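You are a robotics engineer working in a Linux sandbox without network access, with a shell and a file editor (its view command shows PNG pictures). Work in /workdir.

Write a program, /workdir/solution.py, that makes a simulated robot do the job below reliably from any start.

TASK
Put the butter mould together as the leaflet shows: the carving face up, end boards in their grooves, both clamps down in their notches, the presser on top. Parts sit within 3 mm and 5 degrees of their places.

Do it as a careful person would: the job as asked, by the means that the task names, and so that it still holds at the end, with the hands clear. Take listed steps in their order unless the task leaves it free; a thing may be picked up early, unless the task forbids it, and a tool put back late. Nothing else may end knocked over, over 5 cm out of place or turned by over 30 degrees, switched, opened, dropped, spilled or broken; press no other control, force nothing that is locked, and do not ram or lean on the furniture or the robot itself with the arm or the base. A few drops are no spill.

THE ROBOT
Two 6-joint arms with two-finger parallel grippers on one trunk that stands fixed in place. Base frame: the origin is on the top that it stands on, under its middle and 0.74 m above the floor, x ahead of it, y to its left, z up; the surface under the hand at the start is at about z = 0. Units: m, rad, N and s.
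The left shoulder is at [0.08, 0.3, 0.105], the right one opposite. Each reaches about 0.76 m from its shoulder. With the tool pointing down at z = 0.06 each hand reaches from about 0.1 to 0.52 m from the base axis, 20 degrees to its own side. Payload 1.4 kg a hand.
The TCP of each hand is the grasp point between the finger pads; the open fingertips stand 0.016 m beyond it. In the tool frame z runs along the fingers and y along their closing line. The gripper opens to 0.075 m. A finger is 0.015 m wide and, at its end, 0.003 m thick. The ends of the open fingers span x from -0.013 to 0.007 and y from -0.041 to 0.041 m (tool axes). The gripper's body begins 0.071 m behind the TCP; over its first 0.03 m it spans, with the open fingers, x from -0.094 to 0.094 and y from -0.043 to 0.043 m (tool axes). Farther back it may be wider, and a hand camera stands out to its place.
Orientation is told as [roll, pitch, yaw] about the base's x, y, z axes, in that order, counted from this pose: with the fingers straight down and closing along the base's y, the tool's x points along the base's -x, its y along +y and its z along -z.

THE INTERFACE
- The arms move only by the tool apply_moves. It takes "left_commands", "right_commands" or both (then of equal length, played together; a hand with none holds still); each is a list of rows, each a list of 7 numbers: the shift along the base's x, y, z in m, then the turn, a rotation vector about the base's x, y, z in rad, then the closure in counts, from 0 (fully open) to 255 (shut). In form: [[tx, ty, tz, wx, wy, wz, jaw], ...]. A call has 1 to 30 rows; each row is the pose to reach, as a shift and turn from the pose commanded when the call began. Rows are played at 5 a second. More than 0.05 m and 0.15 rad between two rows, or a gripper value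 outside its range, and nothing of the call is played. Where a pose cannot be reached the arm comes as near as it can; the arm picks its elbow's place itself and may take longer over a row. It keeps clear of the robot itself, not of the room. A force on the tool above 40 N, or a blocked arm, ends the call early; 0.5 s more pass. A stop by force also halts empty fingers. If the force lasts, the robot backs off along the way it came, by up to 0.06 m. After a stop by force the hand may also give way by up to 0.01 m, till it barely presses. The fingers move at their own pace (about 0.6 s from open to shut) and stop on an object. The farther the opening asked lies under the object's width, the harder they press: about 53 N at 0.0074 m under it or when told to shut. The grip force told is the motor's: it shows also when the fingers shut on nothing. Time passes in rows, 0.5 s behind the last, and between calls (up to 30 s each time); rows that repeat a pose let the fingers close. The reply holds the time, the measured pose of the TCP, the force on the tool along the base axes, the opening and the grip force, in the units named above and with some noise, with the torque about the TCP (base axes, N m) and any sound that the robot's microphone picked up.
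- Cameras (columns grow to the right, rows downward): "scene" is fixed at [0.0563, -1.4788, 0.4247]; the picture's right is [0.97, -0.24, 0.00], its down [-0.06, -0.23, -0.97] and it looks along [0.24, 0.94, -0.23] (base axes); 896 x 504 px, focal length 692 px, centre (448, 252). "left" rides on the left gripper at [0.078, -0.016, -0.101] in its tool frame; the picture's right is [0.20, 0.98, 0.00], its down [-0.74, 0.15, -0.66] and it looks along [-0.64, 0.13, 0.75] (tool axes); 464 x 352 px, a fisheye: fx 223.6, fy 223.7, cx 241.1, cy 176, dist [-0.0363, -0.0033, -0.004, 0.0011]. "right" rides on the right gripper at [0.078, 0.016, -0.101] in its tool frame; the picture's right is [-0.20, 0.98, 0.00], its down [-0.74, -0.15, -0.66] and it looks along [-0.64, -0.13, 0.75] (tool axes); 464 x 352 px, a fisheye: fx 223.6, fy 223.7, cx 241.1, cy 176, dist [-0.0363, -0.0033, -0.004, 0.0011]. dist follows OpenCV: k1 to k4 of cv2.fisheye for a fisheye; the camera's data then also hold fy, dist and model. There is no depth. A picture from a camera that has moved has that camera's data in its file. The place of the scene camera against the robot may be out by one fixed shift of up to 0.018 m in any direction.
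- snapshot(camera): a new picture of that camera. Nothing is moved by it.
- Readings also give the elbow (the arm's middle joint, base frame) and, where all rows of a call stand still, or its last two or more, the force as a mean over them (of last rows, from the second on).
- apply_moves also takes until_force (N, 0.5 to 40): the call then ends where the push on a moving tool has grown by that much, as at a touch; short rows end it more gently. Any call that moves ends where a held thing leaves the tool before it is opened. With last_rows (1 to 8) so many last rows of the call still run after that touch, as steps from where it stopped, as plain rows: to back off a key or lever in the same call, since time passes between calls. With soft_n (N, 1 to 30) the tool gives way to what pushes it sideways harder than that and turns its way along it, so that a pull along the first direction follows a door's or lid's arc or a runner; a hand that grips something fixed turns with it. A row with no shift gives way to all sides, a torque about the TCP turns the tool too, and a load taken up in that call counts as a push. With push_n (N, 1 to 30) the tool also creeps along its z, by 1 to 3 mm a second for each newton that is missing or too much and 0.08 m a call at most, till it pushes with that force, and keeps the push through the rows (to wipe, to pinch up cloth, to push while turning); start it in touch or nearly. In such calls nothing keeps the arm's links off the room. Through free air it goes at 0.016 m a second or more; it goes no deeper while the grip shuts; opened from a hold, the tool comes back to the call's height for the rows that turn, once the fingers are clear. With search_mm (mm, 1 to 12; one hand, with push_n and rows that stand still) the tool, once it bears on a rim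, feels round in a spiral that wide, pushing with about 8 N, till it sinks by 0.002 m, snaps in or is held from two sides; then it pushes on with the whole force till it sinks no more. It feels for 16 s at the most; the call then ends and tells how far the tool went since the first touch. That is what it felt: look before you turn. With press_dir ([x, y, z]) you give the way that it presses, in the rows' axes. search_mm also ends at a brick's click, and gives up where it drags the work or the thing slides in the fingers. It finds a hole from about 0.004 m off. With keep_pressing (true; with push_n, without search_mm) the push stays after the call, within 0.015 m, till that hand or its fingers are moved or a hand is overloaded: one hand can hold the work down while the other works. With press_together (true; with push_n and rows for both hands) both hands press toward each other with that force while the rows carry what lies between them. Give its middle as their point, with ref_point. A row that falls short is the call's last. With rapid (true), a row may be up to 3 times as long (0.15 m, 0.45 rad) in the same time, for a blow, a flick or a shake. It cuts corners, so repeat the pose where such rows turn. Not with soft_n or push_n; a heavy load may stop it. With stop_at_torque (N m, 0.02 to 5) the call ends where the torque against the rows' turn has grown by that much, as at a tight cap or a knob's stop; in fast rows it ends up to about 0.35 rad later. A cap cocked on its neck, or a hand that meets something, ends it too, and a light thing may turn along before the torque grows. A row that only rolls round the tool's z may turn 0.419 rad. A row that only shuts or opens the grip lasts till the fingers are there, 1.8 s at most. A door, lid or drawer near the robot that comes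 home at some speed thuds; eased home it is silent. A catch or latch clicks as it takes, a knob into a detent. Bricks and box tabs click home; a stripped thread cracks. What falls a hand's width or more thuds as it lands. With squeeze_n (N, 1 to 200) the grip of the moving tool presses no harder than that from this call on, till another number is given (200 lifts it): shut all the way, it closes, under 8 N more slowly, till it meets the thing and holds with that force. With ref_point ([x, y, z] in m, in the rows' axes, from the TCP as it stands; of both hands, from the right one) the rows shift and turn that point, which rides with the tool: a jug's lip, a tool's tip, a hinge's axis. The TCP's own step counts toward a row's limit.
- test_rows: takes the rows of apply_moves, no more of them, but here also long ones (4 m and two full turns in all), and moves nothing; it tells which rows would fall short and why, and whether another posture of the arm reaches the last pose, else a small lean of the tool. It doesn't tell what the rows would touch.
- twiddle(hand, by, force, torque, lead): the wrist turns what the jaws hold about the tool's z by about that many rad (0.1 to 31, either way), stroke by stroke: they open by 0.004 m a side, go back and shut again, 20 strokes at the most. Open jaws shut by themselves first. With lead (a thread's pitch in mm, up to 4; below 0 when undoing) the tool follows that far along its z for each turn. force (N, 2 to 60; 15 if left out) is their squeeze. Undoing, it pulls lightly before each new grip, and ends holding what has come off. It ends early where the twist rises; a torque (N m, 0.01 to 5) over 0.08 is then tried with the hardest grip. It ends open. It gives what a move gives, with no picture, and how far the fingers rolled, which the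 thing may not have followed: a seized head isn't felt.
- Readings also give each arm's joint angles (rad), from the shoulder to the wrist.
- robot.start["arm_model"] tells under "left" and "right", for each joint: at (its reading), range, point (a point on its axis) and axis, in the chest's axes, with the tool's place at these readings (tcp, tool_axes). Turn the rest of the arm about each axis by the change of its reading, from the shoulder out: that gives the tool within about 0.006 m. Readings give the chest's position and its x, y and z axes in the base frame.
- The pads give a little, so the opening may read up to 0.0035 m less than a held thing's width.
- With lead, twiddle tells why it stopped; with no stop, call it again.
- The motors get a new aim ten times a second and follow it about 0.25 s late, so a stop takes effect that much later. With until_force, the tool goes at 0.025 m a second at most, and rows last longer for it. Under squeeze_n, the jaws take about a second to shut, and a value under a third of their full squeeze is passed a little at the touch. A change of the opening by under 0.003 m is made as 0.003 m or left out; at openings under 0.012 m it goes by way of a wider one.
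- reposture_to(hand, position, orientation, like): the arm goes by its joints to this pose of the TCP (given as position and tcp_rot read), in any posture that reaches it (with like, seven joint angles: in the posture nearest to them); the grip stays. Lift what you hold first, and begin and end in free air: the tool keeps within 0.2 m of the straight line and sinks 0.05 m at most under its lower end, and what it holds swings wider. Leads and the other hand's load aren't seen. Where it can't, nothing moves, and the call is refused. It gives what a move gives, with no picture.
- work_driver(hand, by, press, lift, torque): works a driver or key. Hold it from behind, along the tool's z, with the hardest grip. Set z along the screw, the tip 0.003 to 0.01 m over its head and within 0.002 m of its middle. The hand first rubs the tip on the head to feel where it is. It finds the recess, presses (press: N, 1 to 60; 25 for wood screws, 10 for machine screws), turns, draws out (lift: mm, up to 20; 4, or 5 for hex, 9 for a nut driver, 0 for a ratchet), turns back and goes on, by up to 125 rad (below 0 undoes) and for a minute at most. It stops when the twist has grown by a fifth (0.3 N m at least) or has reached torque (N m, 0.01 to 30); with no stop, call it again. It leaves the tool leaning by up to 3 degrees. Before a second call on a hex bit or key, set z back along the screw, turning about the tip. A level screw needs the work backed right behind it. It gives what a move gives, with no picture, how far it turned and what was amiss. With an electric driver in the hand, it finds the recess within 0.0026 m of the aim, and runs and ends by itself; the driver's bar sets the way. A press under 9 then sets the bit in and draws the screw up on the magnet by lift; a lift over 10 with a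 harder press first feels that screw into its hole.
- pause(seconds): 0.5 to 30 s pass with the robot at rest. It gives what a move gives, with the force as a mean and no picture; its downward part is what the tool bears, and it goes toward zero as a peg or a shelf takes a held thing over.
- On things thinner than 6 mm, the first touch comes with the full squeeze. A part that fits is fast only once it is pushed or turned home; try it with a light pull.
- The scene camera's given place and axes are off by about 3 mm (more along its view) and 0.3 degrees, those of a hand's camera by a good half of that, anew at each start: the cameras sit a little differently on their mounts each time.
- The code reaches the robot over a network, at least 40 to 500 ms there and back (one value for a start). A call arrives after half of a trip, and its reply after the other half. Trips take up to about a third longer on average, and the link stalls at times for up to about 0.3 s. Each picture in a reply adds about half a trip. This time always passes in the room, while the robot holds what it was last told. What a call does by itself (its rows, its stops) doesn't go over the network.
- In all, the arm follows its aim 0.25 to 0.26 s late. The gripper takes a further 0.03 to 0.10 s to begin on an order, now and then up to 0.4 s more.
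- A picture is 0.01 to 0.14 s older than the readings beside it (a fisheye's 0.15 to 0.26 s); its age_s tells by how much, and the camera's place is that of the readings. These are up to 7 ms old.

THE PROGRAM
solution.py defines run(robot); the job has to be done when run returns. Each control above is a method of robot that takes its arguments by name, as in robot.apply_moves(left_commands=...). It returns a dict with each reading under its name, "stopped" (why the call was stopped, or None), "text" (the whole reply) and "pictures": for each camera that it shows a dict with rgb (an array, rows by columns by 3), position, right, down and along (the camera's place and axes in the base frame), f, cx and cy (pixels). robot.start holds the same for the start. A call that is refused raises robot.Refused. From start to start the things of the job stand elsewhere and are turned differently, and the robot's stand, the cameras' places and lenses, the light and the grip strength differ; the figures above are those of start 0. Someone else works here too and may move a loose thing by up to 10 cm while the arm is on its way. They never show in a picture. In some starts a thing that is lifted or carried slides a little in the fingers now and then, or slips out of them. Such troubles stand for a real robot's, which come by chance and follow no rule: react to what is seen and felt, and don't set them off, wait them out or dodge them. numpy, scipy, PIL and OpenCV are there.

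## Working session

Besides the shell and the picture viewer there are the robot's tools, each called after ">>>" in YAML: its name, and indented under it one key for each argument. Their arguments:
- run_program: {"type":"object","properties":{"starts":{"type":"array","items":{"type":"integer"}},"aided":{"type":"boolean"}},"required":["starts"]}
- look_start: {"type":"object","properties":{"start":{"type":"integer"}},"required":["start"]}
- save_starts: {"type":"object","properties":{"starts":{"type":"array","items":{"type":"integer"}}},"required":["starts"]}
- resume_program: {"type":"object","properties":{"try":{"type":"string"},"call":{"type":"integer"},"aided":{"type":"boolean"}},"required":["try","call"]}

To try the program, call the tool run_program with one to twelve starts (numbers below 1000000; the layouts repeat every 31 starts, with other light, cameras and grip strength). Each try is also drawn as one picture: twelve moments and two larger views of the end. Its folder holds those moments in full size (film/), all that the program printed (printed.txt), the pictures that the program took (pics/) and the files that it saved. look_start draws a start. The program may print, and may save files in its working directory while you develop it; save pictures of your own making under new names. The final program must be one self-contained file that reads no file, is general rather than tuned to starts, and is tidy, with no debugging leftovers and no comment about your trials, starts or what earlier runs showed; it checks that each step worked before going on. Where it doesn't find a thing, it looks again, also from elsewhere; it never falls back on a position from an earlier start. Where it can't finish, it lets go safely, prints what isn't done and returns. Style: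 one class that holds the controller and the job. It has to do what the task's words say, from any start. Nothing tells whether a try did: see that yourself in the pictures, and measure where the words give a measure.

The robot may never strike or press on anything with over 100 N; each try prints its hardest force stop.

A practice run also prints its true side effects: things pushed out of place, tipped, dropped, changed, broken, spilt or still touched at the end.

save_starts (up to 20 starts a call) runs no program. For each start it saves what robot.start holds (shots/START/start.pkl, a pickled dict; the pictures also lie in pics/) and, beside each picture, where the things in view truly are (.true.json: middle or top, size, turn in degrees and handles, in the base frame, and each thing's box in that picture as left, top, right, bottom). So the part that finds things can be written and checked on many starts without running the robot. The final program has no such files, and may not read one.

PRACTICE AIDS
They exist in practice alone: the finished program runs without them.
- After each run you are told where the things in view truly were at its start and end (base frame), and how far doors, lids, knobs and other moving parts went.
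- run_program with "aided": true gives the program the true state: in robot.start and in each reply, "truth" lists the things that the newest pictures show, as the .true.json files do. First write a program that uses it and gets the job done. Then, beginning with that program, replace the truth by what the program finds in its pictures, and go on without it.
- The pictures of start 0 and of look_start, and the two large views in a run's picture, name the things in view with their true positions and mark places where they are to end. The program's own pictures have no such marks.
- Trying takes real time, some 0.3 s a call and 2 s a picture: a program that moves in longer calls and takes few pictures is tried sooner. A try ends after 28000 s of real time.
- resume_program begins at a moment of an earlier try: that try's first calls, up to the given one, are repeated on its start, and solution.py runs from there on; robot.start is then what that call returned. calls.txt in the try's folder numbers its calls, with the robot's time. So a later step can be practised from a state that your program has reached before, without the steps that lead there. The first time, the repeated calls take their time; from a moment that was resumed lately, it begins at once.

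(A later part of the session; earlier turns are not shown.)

```bash
cd /workdir && cat src/job.py
```

```text
    # ---- choosing grips

    def gripping(self, thing):
        """The cost of each grip on a thing in itself; grips like those that have come to nothing cost more."""
        grips = GRIPS[thing.kind]
        return grips.cost + sum(0.15 * np.exp(-(apart(grips.tool, tool, 0.03 * np.eye(3)) / 0.02) ** 2) for tool in thing.tried)

    def taking(self, hand, thing):
        """The cost of each grip on a thing, as it lies, for one hand."""
        grips = GRIPS[thing.kind]
        T = thing.T @ way_in(grips)
        cost = self.gripping(thing) + strain(self.solve(hand, T)).max(0)
        fair = cost < 1.5
        centres, radii = hand_balls(hand, grips.opening[fair])
        cost[fair] += 3 * cramp(self.room(apply(T[:, fair], centres), radii, thing).min(0))
        return np.where(fair, cost, np.inf)

    def lowering(self, hand, kind, T):
        """The cost for one hand of lowering a part till the tool is at poses T: for its joints, and for nearing the trunk."""
        centres, radii = hand_balls(hand, 0)
        trunk = box_gaps(apply(T, centres[radii > 0]), np.eye(4), FIXTURES[:1]) - radii[radii > 0]
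        above = raised(T, PARTS[kind].entries[0] + 0.015)
        return np.maximum(strain(self.solve(hand, T)), strain(self.solve(hand, above))) + cramp(trunk.min(-1) + 0.008)

    def placing(self, hand, thing, seats, tools, width):
        """The cost for one hand of bringing a part to each of some seats, with the tool at each of some poses in the part's frame."""
        T = self.base.T @ seats[:, None] @ tools
        centres, radii = hand_balls(hand, width)
        return self.lowering(hand, thing.kind, T) + cramp(self.room(apply(T, centres), radii, thing))

    def seating(self, hand, thing, seats):
        """The cost of each grip for bringing a part to the best of some seats."""
        grips = GRIPS[thing.kind]
        cost = np.full(len(grips), np.inf)
        cost[grips.top] = self.placing(hand, thing, seats, grips.tool[grips.top], grips.width[grips.top]).min(0)
        return cost

    def receiving(self, giver, thing, tool, width, seats):
        """The cost of each grip by which the other hand may take a part from a hand that holds it with its tool at a pose."""
        grips = GRIPS[thing.kind]
        centres, radii = hand_balls(giver, width + np.array([0, PARTS[thing.kind].leave]))
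        own, sizes = hand_balls(OTHER[giver], grips.opening[grips.top])
        own = apply(way_in(grips[grips.top]), own)
        gap = (cdist(own.reshape(-1, 3), apply(tool, centres).reshape(-1, 3)) - np.tile(radii, 2)).min(1).reshape(own.shape[:-1]) - sizes
        cost = self.gripping(thing) + np.minimum(self.seating(OTHER[giver], thing, seats), np.where(grips.top, 0.6, np.inf))
        cost[grips.top] += cramp(gap.min((0, 2)) - 0.014)
        return np.where(grips.top, cost, np.inf)

    def choose(self, thing, seats):
        """The cheapest way to bring a part to one of some seats, at once or by way of the other hand: cost, hand and grip."""
        grips, ways = GRIPS[thing.kind], []
        take = {hand: self.taking(hand, thing) for hand in SIGN}
        for hand in SIGN:
            cost = take[hand] + self.seating(hand, thing, seats)
            ways.append((cost.min(), hand, grips[cost.argmin()]))
        if min(way[0] for way in ways) > 0.9:
            for hand in SIGN:
                for i in np.argsort(take[hand])[:30:2]:
                    onward = self.receiving(hand, thing, grips.tool[i], grips.width[i], seats).min()
                    ways.append((take[hand][i] + 0.9 + min(onward, 1 + 0.5 * (not grips.top[i])), hand, grips[i]))
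        return min(ways, key=lambda way: way[0])

    def open_seats(self, kind):
        """The seats of a kind of part that are still empty."""
        places = [t.place[:3, 3] for t in self.firm_on(self.base) if t.kind == kind]
        return [seat for seat in STEPS[kind] if all(norm(seat[0, :3, 3] - place) > 0.01 for place in places)]

    def unseated(self, kind):
        return [t for t in self.all(kind) if t not in self.firm_on(self.base)]

    # ---- taking hold and letting go

    def take(self, hand, thing, grip):
        """Grips a thing where it is seen just before."""
        arm, planned = self.arms[hand], thing.T

        def before(distance):
            return thing.T @ pose(grip.way * distance) @ grip.tool

        def target():
            then, now = strain(self.solve(hand, np.array([planned, thing.T])[:, None] @ way_in(grip))).max(1)
            if apart(planned, thing.T, SHAPES[thing.kind].corners) > 0.025 or now > max(then + 0.1, 0.35):
                raise RuntimeError(f"the {thing.kind} lies otherwise than was thought")
            return before(grip.depth + 0.015)

        arm.jaw = 255 * (1 - grip.opening / FULL_OPEN)
        self.approach(hand, thing, target)
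        thing.tried.append(grip.tool)
        back = target()
        self.settle(hand, before(grip.depth + 0.004), 0.002, 2)
        way = self.solve(hand, between(before(grip.depth + 0.004), before(0), 6))
        self.play(hand, self.shake(way, 6, 1.2, 1.2) + self.shake(way[-1], 6, 1.6) + [way[-1]])
        self.trace("at grip", hand, before(0))
        if self.off(hand, before(0)) > 0.005:
            self.play(hand, self.line(hand, back))
            raise RuntimeError(f"the fingers met something on their way to the {thing.kind}")
        self.play(hand, [way[-1]] * 4, 0)
        self.trace("gripped", hand, before(0))
        if abs(arm.width - grip.width + 0.001) > 0.004:
            self.play(hand, [way[-1]] * 3, grip.opening)
            self.play(hand, self.line(hand, back))
            raise RuntimeError(f"the fingers did not close on the {thing.kind}")
        # The pads square the part up and centre it; along them it stays where it was.
        slip = untwist(inv(before(0)) @ self.tool(hand)) * (1, 0, 1, 0, 1, 0)
        if self.holder(thing):
            self.let_go(OTHER[hand])
        if thing.home is not None:
            thing.home.touched = True
        thing.home, thing.place, arm.held, arm.grip = None, None, thing, grip
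        arm.grasp = arm.anchor = inv(grip.tool @ twist(slip) @ self.mount(hand))

    def let_go(self, hand):
        """Opens a hand and draws it away from its part."""
        arm = self.arms[hand]
        thing, grip = arm.held, arm.grip
        away = pose(thing.T[:3, :3] @ grip.way * (grip.depth + 0.018)) @ self.tool(hand)
        arm.held, arm.bias, thing.touched = None, np.zeros(6), True
        self.play(hand, [arm.q] * 3, grip.width + PARTS[thing.kind].leave)
        self.play(hand, self.line(hand, away) + [self.solve(hand, away)])

    def lift(self, hand):
        """Draws a part that was just gripped straight up, slowly, out of whatever holds it."""
        up = raised(self.tool(hand, self.arms[hand].goal), self.arms[hand].grip.depth * 0.4 + 0.015)
        self.play(hand, self.line(hand, up, 0.007))

    def hand_over(self, giver, grip):
        """Has the other hand take the held part by a grip, in the air between the arms."""
        taker, thing, count = OTHER[giver], self.arms[giver].held, 30000
        T = pose(self.rng.uniform((0.22, -0.1, 0.2), (0.38, 0.1, 0.33), (count, 3)), Rotation.random(count, self.rng).as_rotvec())
        given, taken = self.solve(giver, T @ inv(self.in_hand(giver))), self.solve(taker, T[:, None] @ way_in(grip))
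        gone = self.solve(giver, T @ pose(0.08 * self.arms[giver].grip.way) @ inv(self.in_hand(giver)))
        cost = strain(given) + strain(gone) + strain(taken).max(1)
        cost += 0.03 * (norm(given - self.arms[giver].q) + norm(taken[:, 0] - self.arms[taker].q))
        best = np.argsort(cost)[:100]
        (own, radii), (others, sizes) = self.balls(giver, given[best]), self.balls(taker, taken[best, 0])
        arms_apart = np.minimum((norm(own[:, -10:, None] - others[:, None]) - sizes).min((1, 2)) - radii[-1],
                                (norm(others[:, -10:, None] - own[:, None]) - radii).min((1, 2)) - sizes[-1])
        clear = np.min([arms_apart, self.gaps(giver, given[best]), self.gaps(giver, gone[best]),
                        self.room(others[:, :-10], sizes[:-10], floor=TRAVEL_HEIGHT - 0.04)], 0)
        cost = cost[best] + cramp(clear - 0.04)
        self.trace(f"== hand over {cost.min():.2f} {untwist(T[best[cost.argmin()]])} grip {untwist(grip.tool @ TOOL_DOWN)}")
        if cost.min() > 1.5:
            thing.tried.append(grip.tool)
            raise RuntimeError(f"the hands cannot meet at the {thing.kind}")
        self.travel(giver, given[best[cost.argmin()]])
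        self.look(giver, thing)
        self.take(taker, thing, grip)

    def lay_down(self, hand, seats):
        """Sets the held part on a free bit of table, if it can be upright and where a hand can bring it to a seat."""
        thing, count = self.arms[hand].held, 3000
        shape, grips = SHAPES[thing.kind], GRIPS[thing.kind]
        x, y, yaw = self.rng.uniform((0.15, -0.5, -np.pi), (0.45, 0.5, np.pi), (count, 3)).T
        T = flat(x, y, 0, yaw) @ np.where(np.arange(count)[:, None, None] % 2, np.eye(4), CUBE[self.rng.integers(len(CUBE), size=count)])
        T = raised(T, -apply(T, shape.corners)[..., 2].min(1))
        q = self.solve(hand, raised(T, np.array([[0.0], [0.03]])) @ inv(self.in_hand(hand)))
        cost = strain(q).max(0) + 1.5 * (T[:, 2, 2] < 0.9)
        best = np.argsort(cost)[:300]
        centres, radii = self.balls(hand, q[0, best])
        cost = cost[best] + cramp(self.room(centres[:, :-10] + (0, 0, 0.02), radii[:-10], floor=-0.05) - 0.02)
        cost += cramp(self.room(centres[:, :-10] + (0, 0, 0.004), radii[:-10]))
        top = grips.top & (grips.cost < 0.1)
        onward = [strain(self.solve(h, T[best, None] @ grips.tool[top])) + self.seating(h, thing, seats)[top] for h in SIGN]
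        cost += np.min(onward, (0, 2)).clip(0, 1)
        T = T[best[cost.argmin()]]
        way = self.ascent(hand, self.solve(hand, raised(T, 0.015) @ inv(self.in_hand(hand))))[::-1]
        self.travel(hand, way[0])
        self.play(hand, way + way[-1:])
        self.look(hand, thing)
        down = self.line(hand, raised(T, -0.004) @ inv(self.in_hand(hand)), 0.002)
        self.play(hand, self.shake(np.array(down), len(down), 1.4, 1.4) + down[-1:])
        self.let_go(hand)

    # ---- the steps

    def base_room(self, T):
        """The clearance of the base's rim if it lay at these poses."""
        rim = SHAPES["base"].skin
        return self.room(apply(T, rim[rim[:, 2] < 0.003] + (0, 0, 0.003)), 0.0, self.base, floor=-1.0)

    def base_spots(self):
        """Poses for the base, clear of other things, with the cost of bringing all parts there; the cheapest first."""
        x, y, yaw = np.array(list(product(np.arange(0.19, 0.32, 0.02), np.arange(-0.12, 0.2, 0.02), np.radians(np.arange(-90, 90, 15))))).T
        spots = flat(x, y, 0, yaw)
        spots = np.r_[self.base.T[None], spots[self.base_room(spots) > 0.02]]
        total = np.where(np.arange(len(spots)), 0.1, 0.0)
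        for kind, seats in STEPS.items():
            grips, things = GRIPS[kind], self.all(kind)
            table = np.full((len(things), len(seats), len(spots)), 1.5)
            for hand in SIGN:
                take = np.array([np.where(grips.top, self.taking(hand, t), np.inf) for t in things])
                some = np.argsort(take.min(0))[:60:2]
                some = some[take.min(0)[some] < 1]
                for j, seat in enumerate(seats * (len(some) > 0)):
                    put = self.lowering(hand, kind, spots[:, None, None] @ seat[:, None] @ grips.tool[some]).min(1)
                    table[:, j] = np.minimum(table[:, j], (take[:, None, some] + put).min(-1))
            total += np.minimum(np.trace(table), np.trace(table[::-1]))
        order = np.argsort(total)
        return spots[order], total[order]

    def bring_base(self):
        """Slides the base, with the fingertips in its slots, to where both hands can work on it."""
        base, grips, ways = self.base, GRIPS["base"], []
        take, least = {hand: self.taking(hand, base) for hand in SIGN}, min(0.01, self.base_room(base.T) - 0.001)
        for spot, cost in zip(*self.base_spots()):
            if ways and cost > min(way[0] for way in ways):
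                break
            if np.allclose(spot, base.T):
                ways.append((cost, None, None, None))
                break
            for goal, detour in product((spot, spot @ HALF_TURN), range(8)):
                middle = pose(self.rng.normal(size=3) * (0.03, 0.04, 0) * (detour > 0)) @ between(base.T, goal, 2)[0]
                middle = middle @ flat(0, 0, 0, self.rng.normal() * 0.4 * (detour > 0))
                path = np.r_[between(base.T, middle, 8), between(middle, goal, 8)]
                if abs(untwist(inv(base.T) @ goal)[5]) < 2.2 and self.base_room(path).min() > least:
                    for hand in SIGN:
                        grip_cost = take[hand] + strain(self.solve(hand, path[:, None] @ grips.tool)).max(0)
                        ways.append((cost + max(grip_cost.min() - 0.15, 0), hand, grips[grip_cost.argmin()], path))
                    break
        cost, hand, grip, path = min(ways, key=lambda way: way[0])
        self.trace(f"== base {hand} cost {cost:.2f} to {None if hand is None else untwist(path[-1])}")
        if hand is not None:
            self.park(OTHER[hand])
            self.take(hand, base, grip)
            way = list(self.solve(hand, path @ grip.tool))
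            try:
                self.play(hand, way + self.shake(way[-1], 6) + way[-1:])
            finally:
                if self.holder(base):
                    self.let_go(hand)
                base.T = flat(*base.T[:2, 3], 0, yaw_of(base.T))
            self.look(hand, base)
        # A held part hides much of the base, so both empty hands take their bearings from it first.
        for hand in SIGN:
            self.survey(base.T[:2, 3], hand)
        self.base_spot = base.T

    def seat_pose(self, kind, seat):
        """Where a part is to go in the room; end boards and clamps go by where the sides truly stand."""
        sides = [inv(self.base.T) @ t.T for t in self.firm_on(self.base) if t.kind == "side"]
        if kind in ("end", "clamp") and len(sides) == 2:
            tops = [apply(S, [(seat[0, 3] * np.sign(S[0, 0]), 0, 0.068)])[0] for S in sides]
            across = (tops[0] - tops[1]) * np.sign((tops[0] - tops[1]) @ seat[:3, 0])
            seat = flat(*np.mean(tops, 0)[:2], seat[2, 3], np.arctan2(across[1], across[0]))
        return self.base.T @ seat

    def put(self, hand, seat):
        """Lowers the held part into a seat, lets go, and sees whether it sits there."""
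        arm = self.arms[hand]
        thing, part = arm.held, PARTS[arm.held.kind]

        def at(height, offer=(0, 0)):
            return raised(self.seat_pose(thing.kind, seat) @ pose((*offer, 0)), height) @ inv(self.in_hand(hand))

        def height():
            return (thing.T - self.seat_pose(thing.kind, seat))[2, 3]

        def line_up(height, offer):
            for within in (0.004, 0.004, 0.007):
                self.settle(hand, at(height, offer), 0.0008, 3)
                self.look(hand, self.base)
                self.trace("hover", hand, at(0))
                if self.off(hand, at(height, offer)) < within:
                    return True
            return False

        def sink(start, end, rows, offer=(0, 0)):
            way = self.solve(hand, between(at(start, offer), at(end, offer), rows))
            self.base.touched = True
            self.play(hand, self.shake(way, rows, 1.4, 1.4) + self.shake(way[-1], 4, 1.4) + [way[-1]])
            self.trace(f"sunk to {end:.3f}", hand, at(0))
            return height()

        def enter(entry):
            for offer in takewhile(lambda offer: line_up(entry + part.hover, offer), OFFERS):
                if sink(entry + part.hover, max(entry - 0.008, -0.003), 10 + round(1000 * part.hover), offer) < entry - 0.003:
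                    # Long guides are tried a second stretch before the part is pushed down them.
                    if entry < 0.05 or sink(height(), entry - 0.022, 6, offer) < entry - 0.014:
                        return True
                arm.bias *= 0.5
            return False

        first = part.entries[0] + part.hover
        self.approach(hand, self.base, lambda: at(first + 0.011 + 3 * part.aside, (0, -part.aside)))
        self.play(hand, self.line(hand, at(first + 0.004, (0, -part.aside)), 0.005))
        if not all(enter(entry) for entry in part.entries):
            self.lay_down(hand, seat[None])
            raise RuntimeError(f"the {thing.kind} does not enter its seat")
        for press in (0.004, 0.004, 0.006, 0.008):
            sink(height(), -press, int(max(height(), 0) / 0.003) + 5)
            self.look(hand, self.base)
            self.trace("pressed", hand, at(0))
            if height() < 0.002 and self.off(hand, at(0)) < 0.004:
                break
        else:
            # Well within its guides, a part may be let go to settle by itself.
            if height() > max(part.entries[-1] - 0.005, 0.005) and not thing.failures:
                raise RuntimeError(f"the {thing.kind} does not go home")
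        self.let_go(hand)
        thing.T, thing.home, self.base.touched = self.seat_pose(thing.kind, seat), self.base, True
        self.look(hand, thing)
        self.trace(f"seated {thing.kind} {thing.place is not None} {untwist(inv(self.base.T @ seat) @ thing.T) * np.r_[[1000] * 3, [57.3] * 3]}")
        if thing.place is None:
            raise RuntimeError(f"the {thing.kind} does not sit in its seat")

    def in_the_way(self, thing):
        """Whether a part lies on or against the base."""
        shadow = apply(thing.T, SHAPES[thing.kind].skin) * (1, 1, 0) + (0, 0, 0.005)
        return box_gaps(shadow, self.base.T, SHAPES["base"].boxes).min() < 0.005

    def fetch(self, kind):
        """Picks up the next part of a kind: rather one that lies in the way, is easy to take and is near its hand."""
        things, seats = self.unseated(kind), self.open_seats(kind)
        table = [[(*self.choose(thing, seat), thing, seat) for seat in seats] for thing in things]
        pairings = ([table[i][(i + k) % len(seats)] for i in range(len(seats))] for k in range(len(seats)))
        ways = min(pairings, key=lambda ways: sum(min(way[0], 5) for way in ways))
        ranks = [cost + 0.3 * t.failures - 3 * self.in_the_way(t) - (t.place is None) + 3 * norm(t.T[:2, 3] - (0.06, 0.3 * SIGN[hand]))
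                 for cost, hand, _, t, _ in ways]
        cost, hand, grip, thing, seat = ways[np.argmin(ranks)]
        self.trace(f"== {kind} {hand} cost {cost:.2f} grip {untwist(grip.tool @ TOOL_DOWN)} {grip.opening:.3f}")
        self.task = (thing, seat)
        if cost > 4:
            self.lose(thing)
            raise RuntimeError(f"no hand can get at the {kind}")
        self.park(OTHER[hand])
        self.take(hand, thing, grip)
        self.lift(hand)

    def deliver(self, hand):
        """Brings the held part to its seat, or on to the other hand, or to where that one can fetch it."""
        arm, (thing, seat) = self.arms[hand], self.task
        self.park(OTHER[hand])
        cost = self.placing(hand, thing, seat, inv(self.in_hand(hand)), arm.width)[:, 0]
        if arm.grip.top and cost.min() < 0.8:
            return self.put(hand, seat[cost.argmin()])
        cost = self.receiving(hand, thing, inv(self.in_hand(hand)), arm.width, seat)
        if cost.min() < 1.2:
            return self.hand_over(hand, GRIPS[thing.kind][cost.argmin()])
        self.lay_down(hand, seat)
        thing.failures += 1

    def undone(self):
        """The kinds of part that are not all seated, in the leaflet's order."""
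        return [kind for kind in STEPS if self.open_seats(kind)]

    def step(self):
        """Does the next thing that the state of the work asks for."""
        loaded = [hand for hand, arm in self.arms.items() if arm.held is not None]
        if self.missing():
            self.find()
        elif loaded:
            self.deliver(loaded[0])
        elif not self.firm_on(self.base) and (self.base_spot is None or apart(self.base_spot, self.base.T, SHAPES["base"].corners) > 0.03):
            self.task = (self.base, None)
            self.bring_base()
        else:
            self.fetch(self.undone()[0])

    def work(self):
        """Works till the mould is together and is seen to be so, or till a part has failed too often."""
        for _ in range(10 * PATIENCE):
            if max(t.failures for t in self.things) >= PATIENCE:
                return
            try:
                if self.undone() or self.missing():
                    self.step()
                else:
                    self.survey(self.base.T[:2, 3])
                    if not self.undone() and not self.missing():
                        return
            except (RuntimeError, ValueError, self.robot.Refused) as trouble:
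                print("Trying again, as", trouble)
                self.trace(f"TROUBLE {trouble}")
                self.task[0].failures += 1

    def finish(self):
        """Sets down what is still held, draws both hands clear and tells how the job stands."""
        for hand, arm in self.arms.items():
            for _ in range(3):
                try:
                    if arm.held is not None:
                        self.lay_down(hand, STEPS[arm.held.kind][0])
                    self.park(hand)
                except (RuntimeError, ValueError, self.robot.Refused) as trouble:
                    print("Trouble in clearing away:", trouble)
        print("Not done, not in place: " + ", ".join(self.undone()) if self.undone() else "The butter mould is together.")
```

```bash
cd /workdir && cat src/see.py
```

```text
    # ---- seeing

    def snap(self, hand):
        """A picture of a hand's camera, with what is needed to measure in it."""
        arm = self.arms[hand]
        pic = self.robot.snapshot(camera=hand)["pictures"][hand]
        C, mask = self.tool(hand) @ self.mount(hand), view_mask(pic, self.mount(hand), arm.width)
        centres, radii = hand_balls(OTHER[hand], self.arms[OTHER[hand]].width)
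        for P, radius in zip(apply(inv(C) @ self.tool(OTHER[hand]), centres), radii + 0.007):
            if P[2] > 0.03:
                cv2.circle(mask, np.round(project(pic, P)).astype(int).tolist(), round(pic["f"] * radius / norm(P)), 0, -1)
        return dict(hand=hand, pic=pic, image=pic["rgb"].astype(np.float32), mask=mask, C=C)

    def screens(self, view, without=()):
        """The things that are known, as bodies that hide others in a picture."""
        arm = self.arms[view["hand"]]
        return [dict(kind=t.kind, T=arm.grasp if t is arm.held else t.T, held=t is arm.held, hides=True)
                for t in self.things if t.seen and not t.lost and t not in without]

    def camera_freedom(self, hand, C, mark, T):
        """One-sigma twists by which a camera may be off against a landmark at T."""
        spread = np.diag(np.r_[[0.001] * 3, [0.004] * 3] ** 2)
        if len(self.stations):
            x, y, yaw = self.stations[mark.station or 0]
            sighting = SimpleNamespace(q=self.arms[hand].q, camera=inv(flat(x, y, 0, yaw)) @ C, station=mark.station or 0)
            J = self.slopes(hand, [sighting])[1][0]
            J[:, 2 * len(ARM_ERRORS):] *= mark.station is not None
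            spread += J @ self.doubt @ J.T
        else:
            spread += np.diag(np.r_[[0.015] * 3, [0.05] * 3] ** 2)
        if mark.touched:
            moved = freedom(*FLAT, inv(C) @ T)
            spread += moved @ moved.T
        return np.linalg.cholesky(spread)

    def fit_camera(self, view, mark, T, parts):
        """Fits the camera to a landmark at T and to parts that stand firm on it."""
        hand = view["hand"]
        C = inv(self.arms[hand].fix) @ self.tool(hand) @ self.mount(hand)
        free = self.camera_freedom(hand, C, mark, T)
        slack = freedom(*(IN_SEAT if mark is self.base else IN_HOLDER))
        bodies = [dict(kind=mark.kind, T=T)] + [dict(kind=t.kind, T=T @ t.place, free=slack) for t in parts]
        result = fit(dict(view, C=C), bodies + self.screens(view, [mark] + parts), free)
        self.saw(view, bodies, result, "camera")
        return result and dict(result, spread=free @ result["cov"][:6, :6] @ free.T)

    def locate(self, view, mark):
        """Places the camera against a landmark and calibrates by that; True if it matched, None if too little of it shows."""
        hand, arm, parts, odd = view["hand"], self.arms[view["hand"]], self.firm_on(mark), []
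        while True:
            result = self.fit_camera(view, mark, mark.T, parts)
            if result is None:
                return None
            match, cover = result["match"][:len(parts) + 1], result["cover"][:len(parts) + 1]
            worst = np.argmin(np.where(cover > 8, match, 1))
            if worst == 0 or match[worst] > 0.6 or cover[worst] <= 8:
                break
            odd.append(parts.pop(worst - 1))
        if cover.sum() < 20 or match @ cover < 0.73 * cover.sum():
            return False if cover.sum() > 30 else None
        for t, T in zip(parts, result["T"][1:]):
            t.T, t.seen = T, True
        if mark.touched or norm(result["u"][:6]) > 5:
            mark.station, mark.touched = len(self.stations), False
            self.stations = np.r_[self.stations, [(*mark.T[:2, 3], yaw_of(mark.T))]]
        floor = freedom([0.0003] * 3, [0.1] * 3, inv(self.mount(hand)))
        seen, weight = inv(mark.T) @ result["C"], inv(np.linalg.cholesky(4 * result["spread"] + floor @ floor.T))
        self.sightings.append(SimpleNamespace(hand=hand, q=arm.q, camera=seen, station=mark.station, weight=weight))
        self.calibrate()
        view["C"] = mark.T @ seen
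        arm.fix = view["C"] @ inv(self.tool(hand) @ self.mount(hand)) @ arm.fix
        self.carry()
        for t in odd:
            if not (mark is self.base and LOCKS.get(t.kind) in [part.kind for part in parts]):
                self.check(view, t)
        return True

    def refit(self, view, thing, T, slacks, frame=np.eye(4), spin=0.0):
        """Fits one part, starting from T; a wider slack counts only where it fits clearly better."""
        best = SimpleNamespace(T=T, match=0.0, cover=0.0, score=-np.inf, slack=None, rivalled=False)
        for slack in slacks:
            body = dict(kind=thing.kind, T=T, free=np.c_[freedom(*slack, frame), freedom((0, 0, 0), (0, 0, spin))])
            result = fit(view, [body] + self.screens(view, [thing]), tries=150, rivals=5)
            self.saw(view, [body], result, "part")
            if result is not None:
                gain, match, cover = result["score"] - best.score, result["match"][0], result["cover"][0]
                if best.slack is None or gain > 2.5 and match > (0.72 if gain > 6 else np.clip(best.match + 0.15, 0.72, 0.85)):
                    best = SimpleNamespace(T=result["T"][0], match=match, cover=cover, score=result["score"], slack=slack, rivalled=False)
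                else:
                    best.rivalled = gain > 2.5
        return best

    def check(self, view, thing):
        """Measures a standing part; True if it matched. One that should show well and does not is lost."""
        found = self.refit(view, thing, thing.T, (AT_REST, LOOSE))
        evidence = found.cover / (1 if thing.place is None else 1.7)
        faint = SHAPES[thing.kind].colour == "dark" and not found.rivalled
        if found.match > (0.6 if faint else 0.7) and (found.cover if found.slack is AT_REST else evidence) > 6:
            self.rest(thing, self.face_up(view, thing, found.T))
            return True
        if found.match < 0.5 and evidence > 15:
            self.lose(thing)
        return False

    def face_up(self, view, thing, T):
        """The pose of a part, turned over if it is the plate and the face that shows belies it."""
        if thing.kind != "plate":
            return T
        shape, P = SHAPES["plate"], inv(view["C"]) @ T
        eye = inv(P)[:3, 3] - shape.middle
        if abs(eye[2]) < 0.5 * norm(eye):
            return T
        x, y = np.meshgrid(np.linspace(0.032, 0.048, 12), np.linspace(-0.009, 0.009, 12))
        spreads = []
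        for end in (1, -1):
            patch = np.stack([end * x, y, np.full(x.shape, shape.size[2] * (eye[2] > 0))], -1)
            uv = project(view["pic"], apply(P, patch)).astype(np.float32)
            if cv2.remap(view["mask"], uv, None, cv2.INTER_NEAREST).all():
                light = np.log(cv2.remap(view["image"], uv, None, cv2.INTER_LINEAR).sum(-1) + 10)
                spreads.append((light - light.mean(1, keepdims=True)).std())
        self.trace(f"  carving {np.round(spreads, 3)} eye {eye}")
        if spreads and (np.mean(spreads) > 0.035) != (eye[2] > 0):
            return T @ pose(2 * shape.middle, (np.pi, 0, 0))
        return T

    def check_grasp(self, view):
        """Measures where the held part sits in the fingers, in which it may have slid."""
        hand, arm = view["hand"], self.arms[view["hand"]]
        skin = apply(self.in_hand(hand), SHAPES[arm.held.kind].skin)
        ahead = apply(inv(self.mount(hand)), skin[skin[:, 0] > 0.012])
        if len(ahead):
            before_fingers = cv2.dilate(silhouette(view["pic"], ahead), np.ones((15, 15), np.uint8))
            view = dict(view, mask=view["mask"] | before_fingers & lens_mask(view["pic"]))
        pads = inv(self.mount(hand) @ arm.anchor) @ pose((0, 0, FINGERTIP - arm.grip.depth / 2))
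        found = self.refit(view, arm.held, view["C"] @ arm.anchor, (IN_HAND, SLID), pads, PARTS[arm.held.kind].spin)
        if found.match > 0.6:
            arm.grasp = inv(view["C"]) @ found.T
        if found.slack is SLID:
            self.trace(f"  slid {untwist(inv(arm.anchor) @ arm.grasp) * np.r_[[1000] * 3, [57.3] * 3]}")
            arm.anchor = arm.grasp
        self.carry()

    def look(self, hand, thing):
        """Measures a thing, and what the hand holds, in a new picture."""
        arm, view, self.busy = self.arms[hand], self.snap(hand), hand
        if arm.held is not None:
            self.check_grasp(view)
        if self.holder(thing) == OTHER[hand]:
            found = self.refit(view, thing, thing.T, (AT_REST, LOOSE))
            if found.match < 0.7:
                raise RuntimeError(f"the {thing.kind} is not seen in the other hand")
            arm.fix = thing.T @ inv(found.T) @ arm.fix
        elif thing is not arm.held:
            mark = thing if thing.kind in LANDMARKS else thing.home
            located = mark is not None and self.locate(view, mark)
            if thing.lost or not (located if thing is mark else self.check(view, thing)):
                if thing.place is None or located or thing.failures:
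                    self.lose(thing)
                else:
                    self.lose(mark)
                raise RuntimeError(f"the {thing.kind} is not where it was")

    # ---- finding things

    def viewpoint(self, hand, spot):
        """Joint readings, high over the table and unlike earlier ones, from which the camera sees the land around a spot best."""
        arm = self.arms[hand]
        land = np.array([(*(spot + step), 0) for step in product(np.linspace(-0.2, 0.2, 7), repeat=2) if np.hypot(*step) < 0.22])
        q = self.rng.uniform((-1.4, -0.8, 0.9, 0.3, 0.6, -1.9), (1.4, 0.9, 2.6, 1.35, 2.54, 1.9), (60000, 6))
        T = self.tool(hand, q)
        C = T @ self.mount(hand)
        fit_for = (T[:, 2, 3] > 0.2) & (np.abs(T[:, 0, 3] - 0.25) < 0.12) & (C[:, 2, 2] < -0.2)
        q, C = q[fit_for], C[fit_for]
        mask = view_mask(arm.lens, self.mount(hand), arm.width)
        local = apply(inv(C), land)
        uv = np.round(project(arm.lens, local)).astype(int).clip(0, np.array(mask.shape[::-1]) - 1)
        grain = norm(local) ** 2 / C[:, 2, 3, None] / arm.lens["f"]
        score = (mask[uv[..., 1], uv[..., 0]] * np.minimum(1, 0.0015 / grain)).mean(1) - 0.02 * np.abs(q - arm.q).max(1)
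        for earlier in self.lookouts[-8:]:
            score -= 0.2 * np.exp(-(norm(C[:, :3, 3] - earlier[:3]) / 0.1) ** 2 - (norm(spot - earlier[3:]) / 0.1) ** 2)
        best = np.argsort(-score)[:100]
        best = best[np.argmax(np.minimum(self.gaps(hand, q[best]), 0.035))]
        self.lookouts.append(np.r_[C[best, :3, 3], spot])
        return q[best]

    def discover_landmark(self, view, clue, mark, spot):
        """Looks for a lost landmark in a picture, with the parts in its holders or seats."""
        turns = flat(0, 0, 0, np.radians((0, 180) if mark is self.base else (0, 90, 180, 270)))
        guesses = [T @ turn for T in search(view, clue, mark.kind, spot, self.rng) for turn in turns] + [mark.T] * mark.seen
        parts, best, chosen = self.firm_on(mark), 25.0, None
        for T in guesses:
            result = self.fit_camera(view, mark, T, parts)
            if result and result["match"][0] > (0.55 if parts else 0.75) and result["score"] > max(best, 0.25 * result["cover"].sum()):
                shown = (result["match"] > 0.7) & (result["cover"] > 8)
                self.trace(f"  {mark.kind}? {result['match'][:len(parts) + 1]} {result['cover'][:len(parts) + 1]} score {result['score']:.0f}")
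                if shown[1:].sum() >= len(parts) / 2 and tint(view, clue, SHAPES[mark.kind], inv(result["C"]) @ T).mean() > 0.1:
                    best, chosen = result["score"], T
        if chosen is not None:
            self.move(mark, chosen)
            if self.locate(view, mark):
                if mark.kind == "tray" and not mark.seen:
                    self.scenery = (mark.T, BESIDE_TRAY)
                mark.seen, mark.lost = True, False

    def discover_part(self, view, clue, thing, spot):
        """Looks for a lost part in a picture; the longer it has been sought, the less clearly it has to show."""
        shape, strict = SHAPES[thing.kind], max(1 - 0.1 * thing.sought, 0.5)
        flips = pose(shape.middle) @ pose(turn=np.pi * np.eye(4, 3, -1)) @ pose(-shape.middle)
        guesses = [T @ flip for T in search(view, clue, thing.kind, spot, self.rng) for flip in flips[:4 if thing.kind == "side" else 1]]
        fits = [self.refit(dict(view, mask=clue["mask"]), thing, T, [LOOSE]) for T in guesses + [thing.T] * thing.seen]
        for found in sorted(fits, key=lambda found: -found.score):
            colour = tint(view, clue, shape, inv(view["C"]) @ found.T).mean()
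            room = self.room(apply(found.T, shape.skin), 0.0, thing, fixtures=())
            doubt = 3 * max(norm(found.T[:2, 3] - self.last_spot(thing)) - 0.2, 0) + 0.4 * (colour < 0.15)
            needed = (strict + doubt) * max(10, 0.45 * found.cover)
            self.trace(f"  {thing.kind}? match {found.match:.2f} cover {found.cover:.0f} score {found.score:.0f} colour {colour:.2f} room {room * 1000:.0f}")
            if found.match > 0.75 and found.score > needed and colour > -0.1 and -0.01 < room < 0.02:
                turned = thing.kind in ("end", "plate") and found.T[2, 2] < 0
                thing.sought = 0
                return self.rest(thing, self.face_up(view, thing, found.T @ flips[int(turned)]))
        thing.sought += thing.seen

    def last_spot(self, thing):
        """Where a thing was last seen; a part that was never seen is expected on the tray."""
        return (thing if thing.seen else self.all("tray")[0]).T[:2, 3]

    def missing(self):
        """The lost things that the job needs."""
        return [t for t in self.things if t.lost and (t.kind in PARTS or self.firm_on(t))]

    def survey(self, spot, hand=None):
        """Looks at the table around a spot from high up: with the hand asked for if the spot is not too far for it."""
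        if hand is None or SIGN[hand] * spot[1] < -0.2:
            hand = "left" if spot[1] > 0.05 else "right"
        self.park(OTHER[hand])
        if self.arms[hand].held is None:
            self.arms[hand].jaw = 0
        self.travel(hand, self.viewpoint(hand, np.array(spot)))
        self.study(self.snap(hand), spot)

    def study(self, view, spot):
        """Checks what is known around a spot in a picture, and seeks what is missing."""
        distance = {t.number: norm(t.T[:2, 3] - spot) for t in self.things}
        near = [t for t in self.things if t.seen and not t.lost and not self.holder(t) and distance[t.number] < 0.3]
        for mark in sorted((t for t in near if t.kind in LANDMARKS), key=lambda t: -distance[t.number]):
            if self.locate(view, mark) is False and distance[mark.number] < 0.15:
                self.lose(mark)
        for thing in near:
            if thing.kind not in LANDMARKS and thing.place is None and distance[thing.number] < 0.2:
                self.check(view, thing)
        for kind in (*LANDMARKS, "presser", "side", "plate", "clamp", "end"):
            for thing in self.missing():
                if thing.kind == kind and (kind in LANDMARKS or thing.seen or self.all("tray")[0].seen):
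                    discover = self.discover_landmark if kind in LANDMARKS else self.discover_part
                    discover(view, clues(view, self.screens(view)), thing, spot)
                    self.trace(f"{'no' if thing.lost else 'FOUND'} {thing.kind} {untwist(thing.T) * np.r_[[1000] * 3, [57.3] * 3]}")

    def find(self):
        """Seeks the missing things where they were last seen, first with the hand at work, then all over the table; and so again."""
        for spread in (0.0, 0.04, 0.08):
            for thing in self.missing():
                for aside, hand in ((0.0, self.busy), (0.05, None)):
                    if thing.lost and (thing.seen or thing.kind not in LANDMARKS and self.all("tray")[0].seen):
                        self.survey(self.last_spot(thing) + aside * self.rng.normal(size=2), hand)
            for spot in OUTLOOKS:
                if self.missing():
                    self.survey(spot + spread * self.rng.normal(size=2))
        for thing in self.missing():
            print(f"The {thing.kind} is not found.")
            thing.failures += PATIENCE // 2

    def saw(self, view, bodies, result, what):
        pass

    def trace(self, text, hand=None, T=None):
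        pass
```

```bash
cd /workdir && cat src/model.py
```

```text
def box_gaps(points, T, boxes):
    """Distances from points to the nearest of some boxes in the frame T; below zero inside one."""
    out = np.abs(apply(inv(T), points)[..., None, :] - boxes.mean(-1)) - (boxes[..., 1] - boxes[..., 0]) / 2
    return (norm(np.maximum(out, 0)) + np.minimum(out.max(-1), 0)).min(-1)


def first_hit(origins, directions, boxes):
    """How far rays go till they meet one of some boxes."""
    directions = np.where(np.abs(directions) < 1e-9, 1e-9, directions)
    ends = (boxes - origins[..., None, :, None]) / directions[..., None, :, None]
    enter = np.minimum(ends[..., 0], ends[..., 1]).max(-1)
    leave = np.maximum(ends[..., 0], ends[..., 1]).min(-1)
    return np.where((enter < leave) & (enter > 0), enter, np.inf).min(-1)


def cramp(room):
    """The cost of a clearance: it grows below 4 mm, and steeply where things would overlap."""
    return 10 * np.maximum(0.004 - room, 0) + 200 * np.maximum(-0.002 - room, 0)


def hand_balls(hand, width):
    """Centres and radii of balls that cover a gripper, in its tool frame: points on the fingers, then the body."""
    ribs = (((6, 0, 16), (6, 0, -65)), ((6, 3, 16), (6, 27, -65)), ((-9, 1.5, 16), (-55, 3, -42)), ((-2, 3, 16), (-25, 14, -55)))
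    finger = np.concatenate([np.linspace((*a, 0), (*b, 0), count) for (a, b), count in zip(ribs, (8, 22, 8, 8))])
    body = [(x, y, -92, 26) for x in (-68, -20) for y in (-22, 22)]
    body += [(30, 0, -100, 25), (72, -16 * SIGN[hand], -108, 30), (-44, 0, -130, 48), (-44, 0, -180, 48)]
    balls = np.concatenate([finger, finger * (1, -1, 1, 1), body]) / 1000
    opens = np.repeat([(0, 0.5, 0), (0, -0.5, 0), (0, 0, 0)], (len(finger), len(finger), len(body)), 0)
    return balls[:, :3] + np.multiply.outer(width, opens), balls[:, 3]


def pieces(edges, size):
    """The middles and half spans (m) of pieces of about a size into which edges (mm) are cut."""
    mid, half = [], []
    for p, q in edges:
        length = norm(q - p)
        n = max(1, round(length / size))
        for i in range(n):
            mid.append(p + (q - p) * (i + 0.5) / n)
            half.append((q - p) / length * max(length / n / 2 - 1.2, 0.6))
    return np.array(mid) / 1000, np.array(half) / 1000


def solid(blocks, cuts=(), colour="wood", plain=(), piece=9.0):
    """A shape made of blocks less cuts (x0, x1, y0, y1, z0, z1 in mm): its boxes, its edges and points in and on it.

    Plain blocks take room but show no edges to fit.
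    """
    blocks = np.array(blocks, float).reshape(-1, 3, 2)
    cuts = np.array(cuts, float).reshape(-1, 3, 2)
    grid = [np.unique(np.concatenate([blocks, cuts])[:, a]) for a in range(3)]
    cells = np.stack(np.meshgrid(*[(g[1:] + g[:-1]) / 2 for g in grid], indexing="ij"), -1)

    def inside(bs):
        return ((cells[..., None, :] > bs[:, :, 0]) & (cells[..., None, :] < bs[:, :, 1])).all(-1).any(-1)

    full = inside(blocks) & ~inside(cuts)
    boxes, left = list(np.array(plain, float).reshape(-1, 3, 2)), full.copy()
    while left.any():
        span = [[i, i + 1] for i in np.argwhere(left)[0]]
        for a, (end, step) in product(range(3), ((1, 1), (0, -1))):
            while 0 <= span[a][end] + step <= full.shape[a]:
                span[a][end] += step
                if not full[tuple(slice(*s) for s in span)].all():
                    span[a][end] -= step
                    break
        left[tuple(slice(*s) for s in span)] = False
        boxes.append(np.array([grid[a][span[a]] for a in range(3)]))
    edges = []
    for a in range(3):
        b, c = [k for k in range(3) if k != a]
        f = np.pad(full, 1).transpose(a, b, c).astype(int)
        sharp = (f[:, 1:, 1:] + f[:, :-1, 1:] + f[:, 1:, :-1] + f[:, :-1, :-1]) % 2
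        for j, k in np.argwhere(sharp.any(0)):
            for i0, i1 in np.flatnonzero(np.diff(sharp[:, j, k])).reshape(-1, 2):
                e = np.zeros((2, 3))
                e[:, a], e[:, b], e[:, c] = grid[a][[i0, i1]], grid[b][j], grid[c][k]
                edges.append(e)
    boxes, low, high = np.array(boxes) / 1000, blocks[..., 0].min(0) / 1000, blocks[..., 1].max(0) / 1000
    mid, half = pieces(edges, piece)
    core = np.random.default_rng(0).uniform(low + 0.002, high - 0.002, (200, 3))
    skin = np.concatenate([np.array(edges).reshape(-1, 3) / 1000, mid])
    skin = skin[np.unique(np.round(skin / 0.012 + 0.01), axis=0, return_index=True)[1]]
    long_mid, long_half = pieces([e for e in edges if norm(e[1] - e[0]) > 25], 160 * (high - low).max())
    eyes = (low + high) / 2 + 0.3 * SPHERE[:, None]
    return SimpleNamespace(
        boxes=boxes, colour=colour, tone=-1.0 if colour == "grey" else 1.0, middle=(low + high) / 2, size=high - low,
        corners=np.array(list(product(*zip(low, high)))), skin=skin, core=core[box_gaps(core, np.eye(4), boxes) < 0][:24],
        mid=mid, half=half, long_mid=long_mid, long_half=long_half, shown=first_hit(eyes, long_mid - eyes, boxes) > 0.998)


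def centred(lx, ly, z0, z1, x=0.0, y=0.0):
    return (x - lx / 2, x + lx / 2, y - ly / 2, y + ly / 2, z0, z1)


def handling(pinch, depths, come, leave, entries=(), hover=0.004, aside=0.0, spin=0.0):
    """How a part is handled.

    The fingertips go to one of the depths on the block that is pinched (mm); they come and leave that much wider than it.
    The entries are the heights over its seat at which it has to find an opening. It comes down aside of its seat by
    so much, and is lined up at the hover height over each entry. A round knob may spin (degrees) between the pads.
    """
    return SimpleNamespace(pinch=pinch, depths=depths, come=come, leave=leave, entries=entries, hover=hover, aside=aside, spin=spin)


HALF_TURN = flat(0, 0, 0, np.pi)
CUBE = pose(turn=Rotation.create_group("O").as_rotvec())
SPHERE = Rotation.create_group("I").apply((0.28, 0.16, 0.947))
SHAPES = dict(
    base=solid([centred(220, 124, 1, 22)], [centred(181.2, 14, 12, 22, y=y) for y in (34.6, -34.6)], plain=[centred(60, 20, 22, 28)]),
    plate=solid([centred(109, 55, 0, 16)]),
    side=solid([centred(180, 13, 0, 68)],
               [centred(11, 10, 0, 68, x, 6.5) for x in (60.1, -60.1)] + [centred(13, 13, 60, 68, x) for x in (78.2, -78.2)]),
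    end=solid([centred(65, 10, 0, 58)]),
    clamp=solid([centred(105, 12, 0, 52)], [centred(83.4, 12, 0, 31.5)], colour="dark"),
    presser=solid([centred(108, 53, 0, 20), centred(132, 82, 12, 20)], plain=[centred(24, 24, 20, 60)]),
    rack=solid([centred(270, 280, 0, 8)], colour="grey", piece=20.0,
               plain=[centred(104, 24, 8, 17, y=y) for y in (-95, -25)] + [centred(44, 21, 8, 17, x, 55) for x in (-58, 58)]),
    tray=solid([centred(270, 280, 0, 8)], colour="grey", piece=20.0, plain=[centred(14, 23, 8, 15, x, -100) for x in (-113, -19, 19, 113)]))

# The things that lie flat on the table and serve to calibrate the arms, each with the parts that stand in its holders.
LANDMARKS = dict(
    rack=[("side", flat(0, y, 0.008, np.pi)) for y in (-0.095, -0.025)] + [("end", flat(x, 0.055, 0.008, 0)) for x in (0.058, -0.058)],
    tray=[("clamp", flat(x, -0.1, 0.008, 0)) for x in (0.066, -0.066)],
    base=[])
# The leaflet's steps: each part and its seats in the base's frame, each seat with the ways round that the part may sit.
STEPS = dict(
    plate=[flat(0, 0, 0.022, np.radians([0, 180]))],
    side=[flat(0, -0.0346, 0.012, np.radians([0])), flat(0, 0.0346, 0.012, np.radians([180]))],
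    end=[flat(x, 0, 0.022, np.radians([90, -90])) for x in (0.0601, -0.0601)],
    clamp=[flat(x, 0, 0.042, np.radians([90, -90])) for x in (0.0782, -0.0782)],
    presser=[flat(0, 0, 0.068, np.radians([0, 180]))])
# A part has to be in its seat once this later one is.
LOCKS = dict(plate="end", side="clamp", end="presser")
PARTS = dict(
    base=handling(centred(60, 55.2, 12, 22), depths=(0.008,), come=0.011, leave=0.010),
    plate=handling(centred(109, 55, 0, 16), depths=(0.030,), come=0.014, leave=0.014, entries=(0.007,)),
    side=handling(centred(180, 13, 0, 68), depths=(0.036,), come=0.023, leave=0.017, entries=(0.010,), aside=0.005),
    end=handling(centred(65, 10, 0, 58), depths=(0.034, 0.026), come=0.024, leave=0.018, entries=(0.058,), hover=0.007),
    clamp=handling(centred(105, 12, 30.5, 52), depths=(0.020,), come=0.022, leave=0.007, entries=(0.038, 0.008)),
    presser=handling(centred(132, 82, 0, 20), depths=(0.026,), come=0.028, leave=0.028, entries=(0.012,), hover=0.009, spin=3.0))
KNOB = (0, 0.027, 0.04)
# Where a part is offered to an opening, try after try: shifts along and across it.
OFFERS = ((0, 0), (0, 0), (0.002, 0), (-0.002, 0), (0, 0.0015), (0, -0.0015), (0.004, 0), (-0.004, 0))

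# Boxes to keep clear of: the robot's trunk and its arms' feet; in the tray's frame, the leaflet behind it and
# the cloth at its side; and, as long as the tray is not found, the far half of the table.
FIXTURES = np.array([(-100, 55, -60, 60, 0, 600), (10, 110, 250, 350, 0, 150), (10, 110, -350, -250, 0, 150)]).reshape(-1, 3, 2) / 1000
BESIDE_TRAY = np.array([(-150, 300, 148 + 25 * k, 400, 0, 45 * (k + 1)) for k in range(6)]
                       + [(165 + 25 * k, 400, -190, 80, 0, 42 * (k + 1)) for k in range(3)]).reshape(-1, 3, 2) / 1000
FAR_HALF = np.array([(430 + 25 * k, 1000, -1000, 1000, 0, 45 * (k + 1)) for k in range(6)]).reshape(-1, 3, 2) / 1000
# The places that the cameras look at, one after the other, to cover the table within reach.
OUTLOOKS = ((0.33, 0.22), (0.33, -0.44), (0.28, -0.13), (0.35, 0.55))

# How far a thing may be from where it is believed to be: one-sigma shifts, and turns in degrees, in its own frame
# or, if it is held, in the tool's.
LOOSE = ((0.005, 0.005, 0.004), (3, 3, 3))
FLAT = ((0.004, 0.004, 0), (0, 0, 2))
IN_HOLDER = ((0.0015, 0.0005, 0.0002), (1, 0.2, 0.5))
IN_SEAT = ((0.0005, 0.0005, 0.0003), (0.8, 0.2, 0.3))
AT_REST = ((0.001, 0.001, 0.001), (1, 1, 0.5))
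IN_HAND = ((0.0007, 0.0012, 0.0007), (0.5, 0.5, 0.5))
SLID = ((0.004, 0.001, 0.007), (0.5, 4, 0.5))


def way_in(grips):
    """Tool poses in a part's frame at some grips, halfway to them and well before them."""
    return pose(np.multiply.outer((0, 0.5, 1), grips.way * (grips.depth + 0.015)[..., None])) @ grips.tool


def grips_on(kind):
    """All ways to pinch a part, in its own frame.

    Each has the tool's pose, the way along which the hand comes, its depth, width and opening, a cost, and whether it
    holds the part from the top and clear of the parts that are seated before it, as its own seat needs it.
    """
    part, shape = PARTS[kind], SHAPES[kind]
    box = np.reshape(part.pinch, (3, 2)) / 1000
    middle, size = pose(box.mean(1)), box[:, 1] - box[:, 0]
    holds = [(middle @ turn, size @ np.abs(turn[:3, :3]), turn[2, 2] > 0.9 and abs(turn[1, 1]) > 0.9) for turn in CUBE]
    if kind == "presser":
        holds += [(flat(0, 0, 0.04, yaw), KNOB, True) for yaw in np.radians(range(0, 360, 30))]
    found = []
    for frame, (length, width, height), top in holds:
        openings = np.unique(np.minimum(width + np.array([part.come, 0.008]), FULL_OPEN))
        shifts, tilts = np.unique(np.arange(-2, 3) * 0.14 * length), np.radians(np.arange(-30, 41, 5))
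        for shift, tilt, opening, wanted in product(shifts, tilts, openings[openings > width + 0.005], part.depths[:None if top else 1]):
            depth = min(wanted, height - 0.0015 - 0.008 * abs(tilt))
            tool = frame @ pose((shift, 0, height / 2 - depth), (0, -tilt, 0)) @ TOOL_DOWN @ pose((0, 0, -FINGERTIP))
            cost = 0.15 * abs(tilt) + 2.5 * abs(shift) + 20 * max(0.011 - opening + width, 0) + 6 * (part.depths[0] - wanted)
            found.append((tool, frame[:3, 2], depth, width, opening, cost, top))
    numbers = [(name, float) for name in ("depth", "width", "opening", "cost")]
    grips = np.rec.array(found, dtype=[("tool", float, (4, 4)), ("way", float, 3), *numbers, ("top", bool)])
    centres, radii = hand_balls("left", grips.opening)
    free = (box_gaps(apply(way_in(grips), centres), np.eye(4), shape.boxes) - 1.1 * radii).min((0, 2)) > 0.002
    pads = apply(grips.tool, np.multiply.outer(grips.width / 2 - 0.002, [(0, 1, 0), (0, -1, 0)]) + (0, 0, FINGERTIP - 0.004))
    grips = grips[free & (box_gaps(pads, np.eye(4), shape.boxes).max(1) < 0.002)]
    for earlier in takewhile(lambda other: kind in STEPS and other != kind, STEPS):
        fingers = apply(STEPS[kind][0][0] @ grips.tool, hand_balls("left", grips.width)[0][:, radii == 0])
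        gap = np.min([box_gaps(fingers, seat[0], SHAPES[earlier].boxes) for seat in STEPS[earlier]], (0, 2))
        grips.cost += grips.top * 20 * np.clip(0.004 - gap, 0, 0.003)
        grips.top &= gap > 0.001
    return grips


GRIPS = {kind: grips_on(kind) for kind in PARTS}
```

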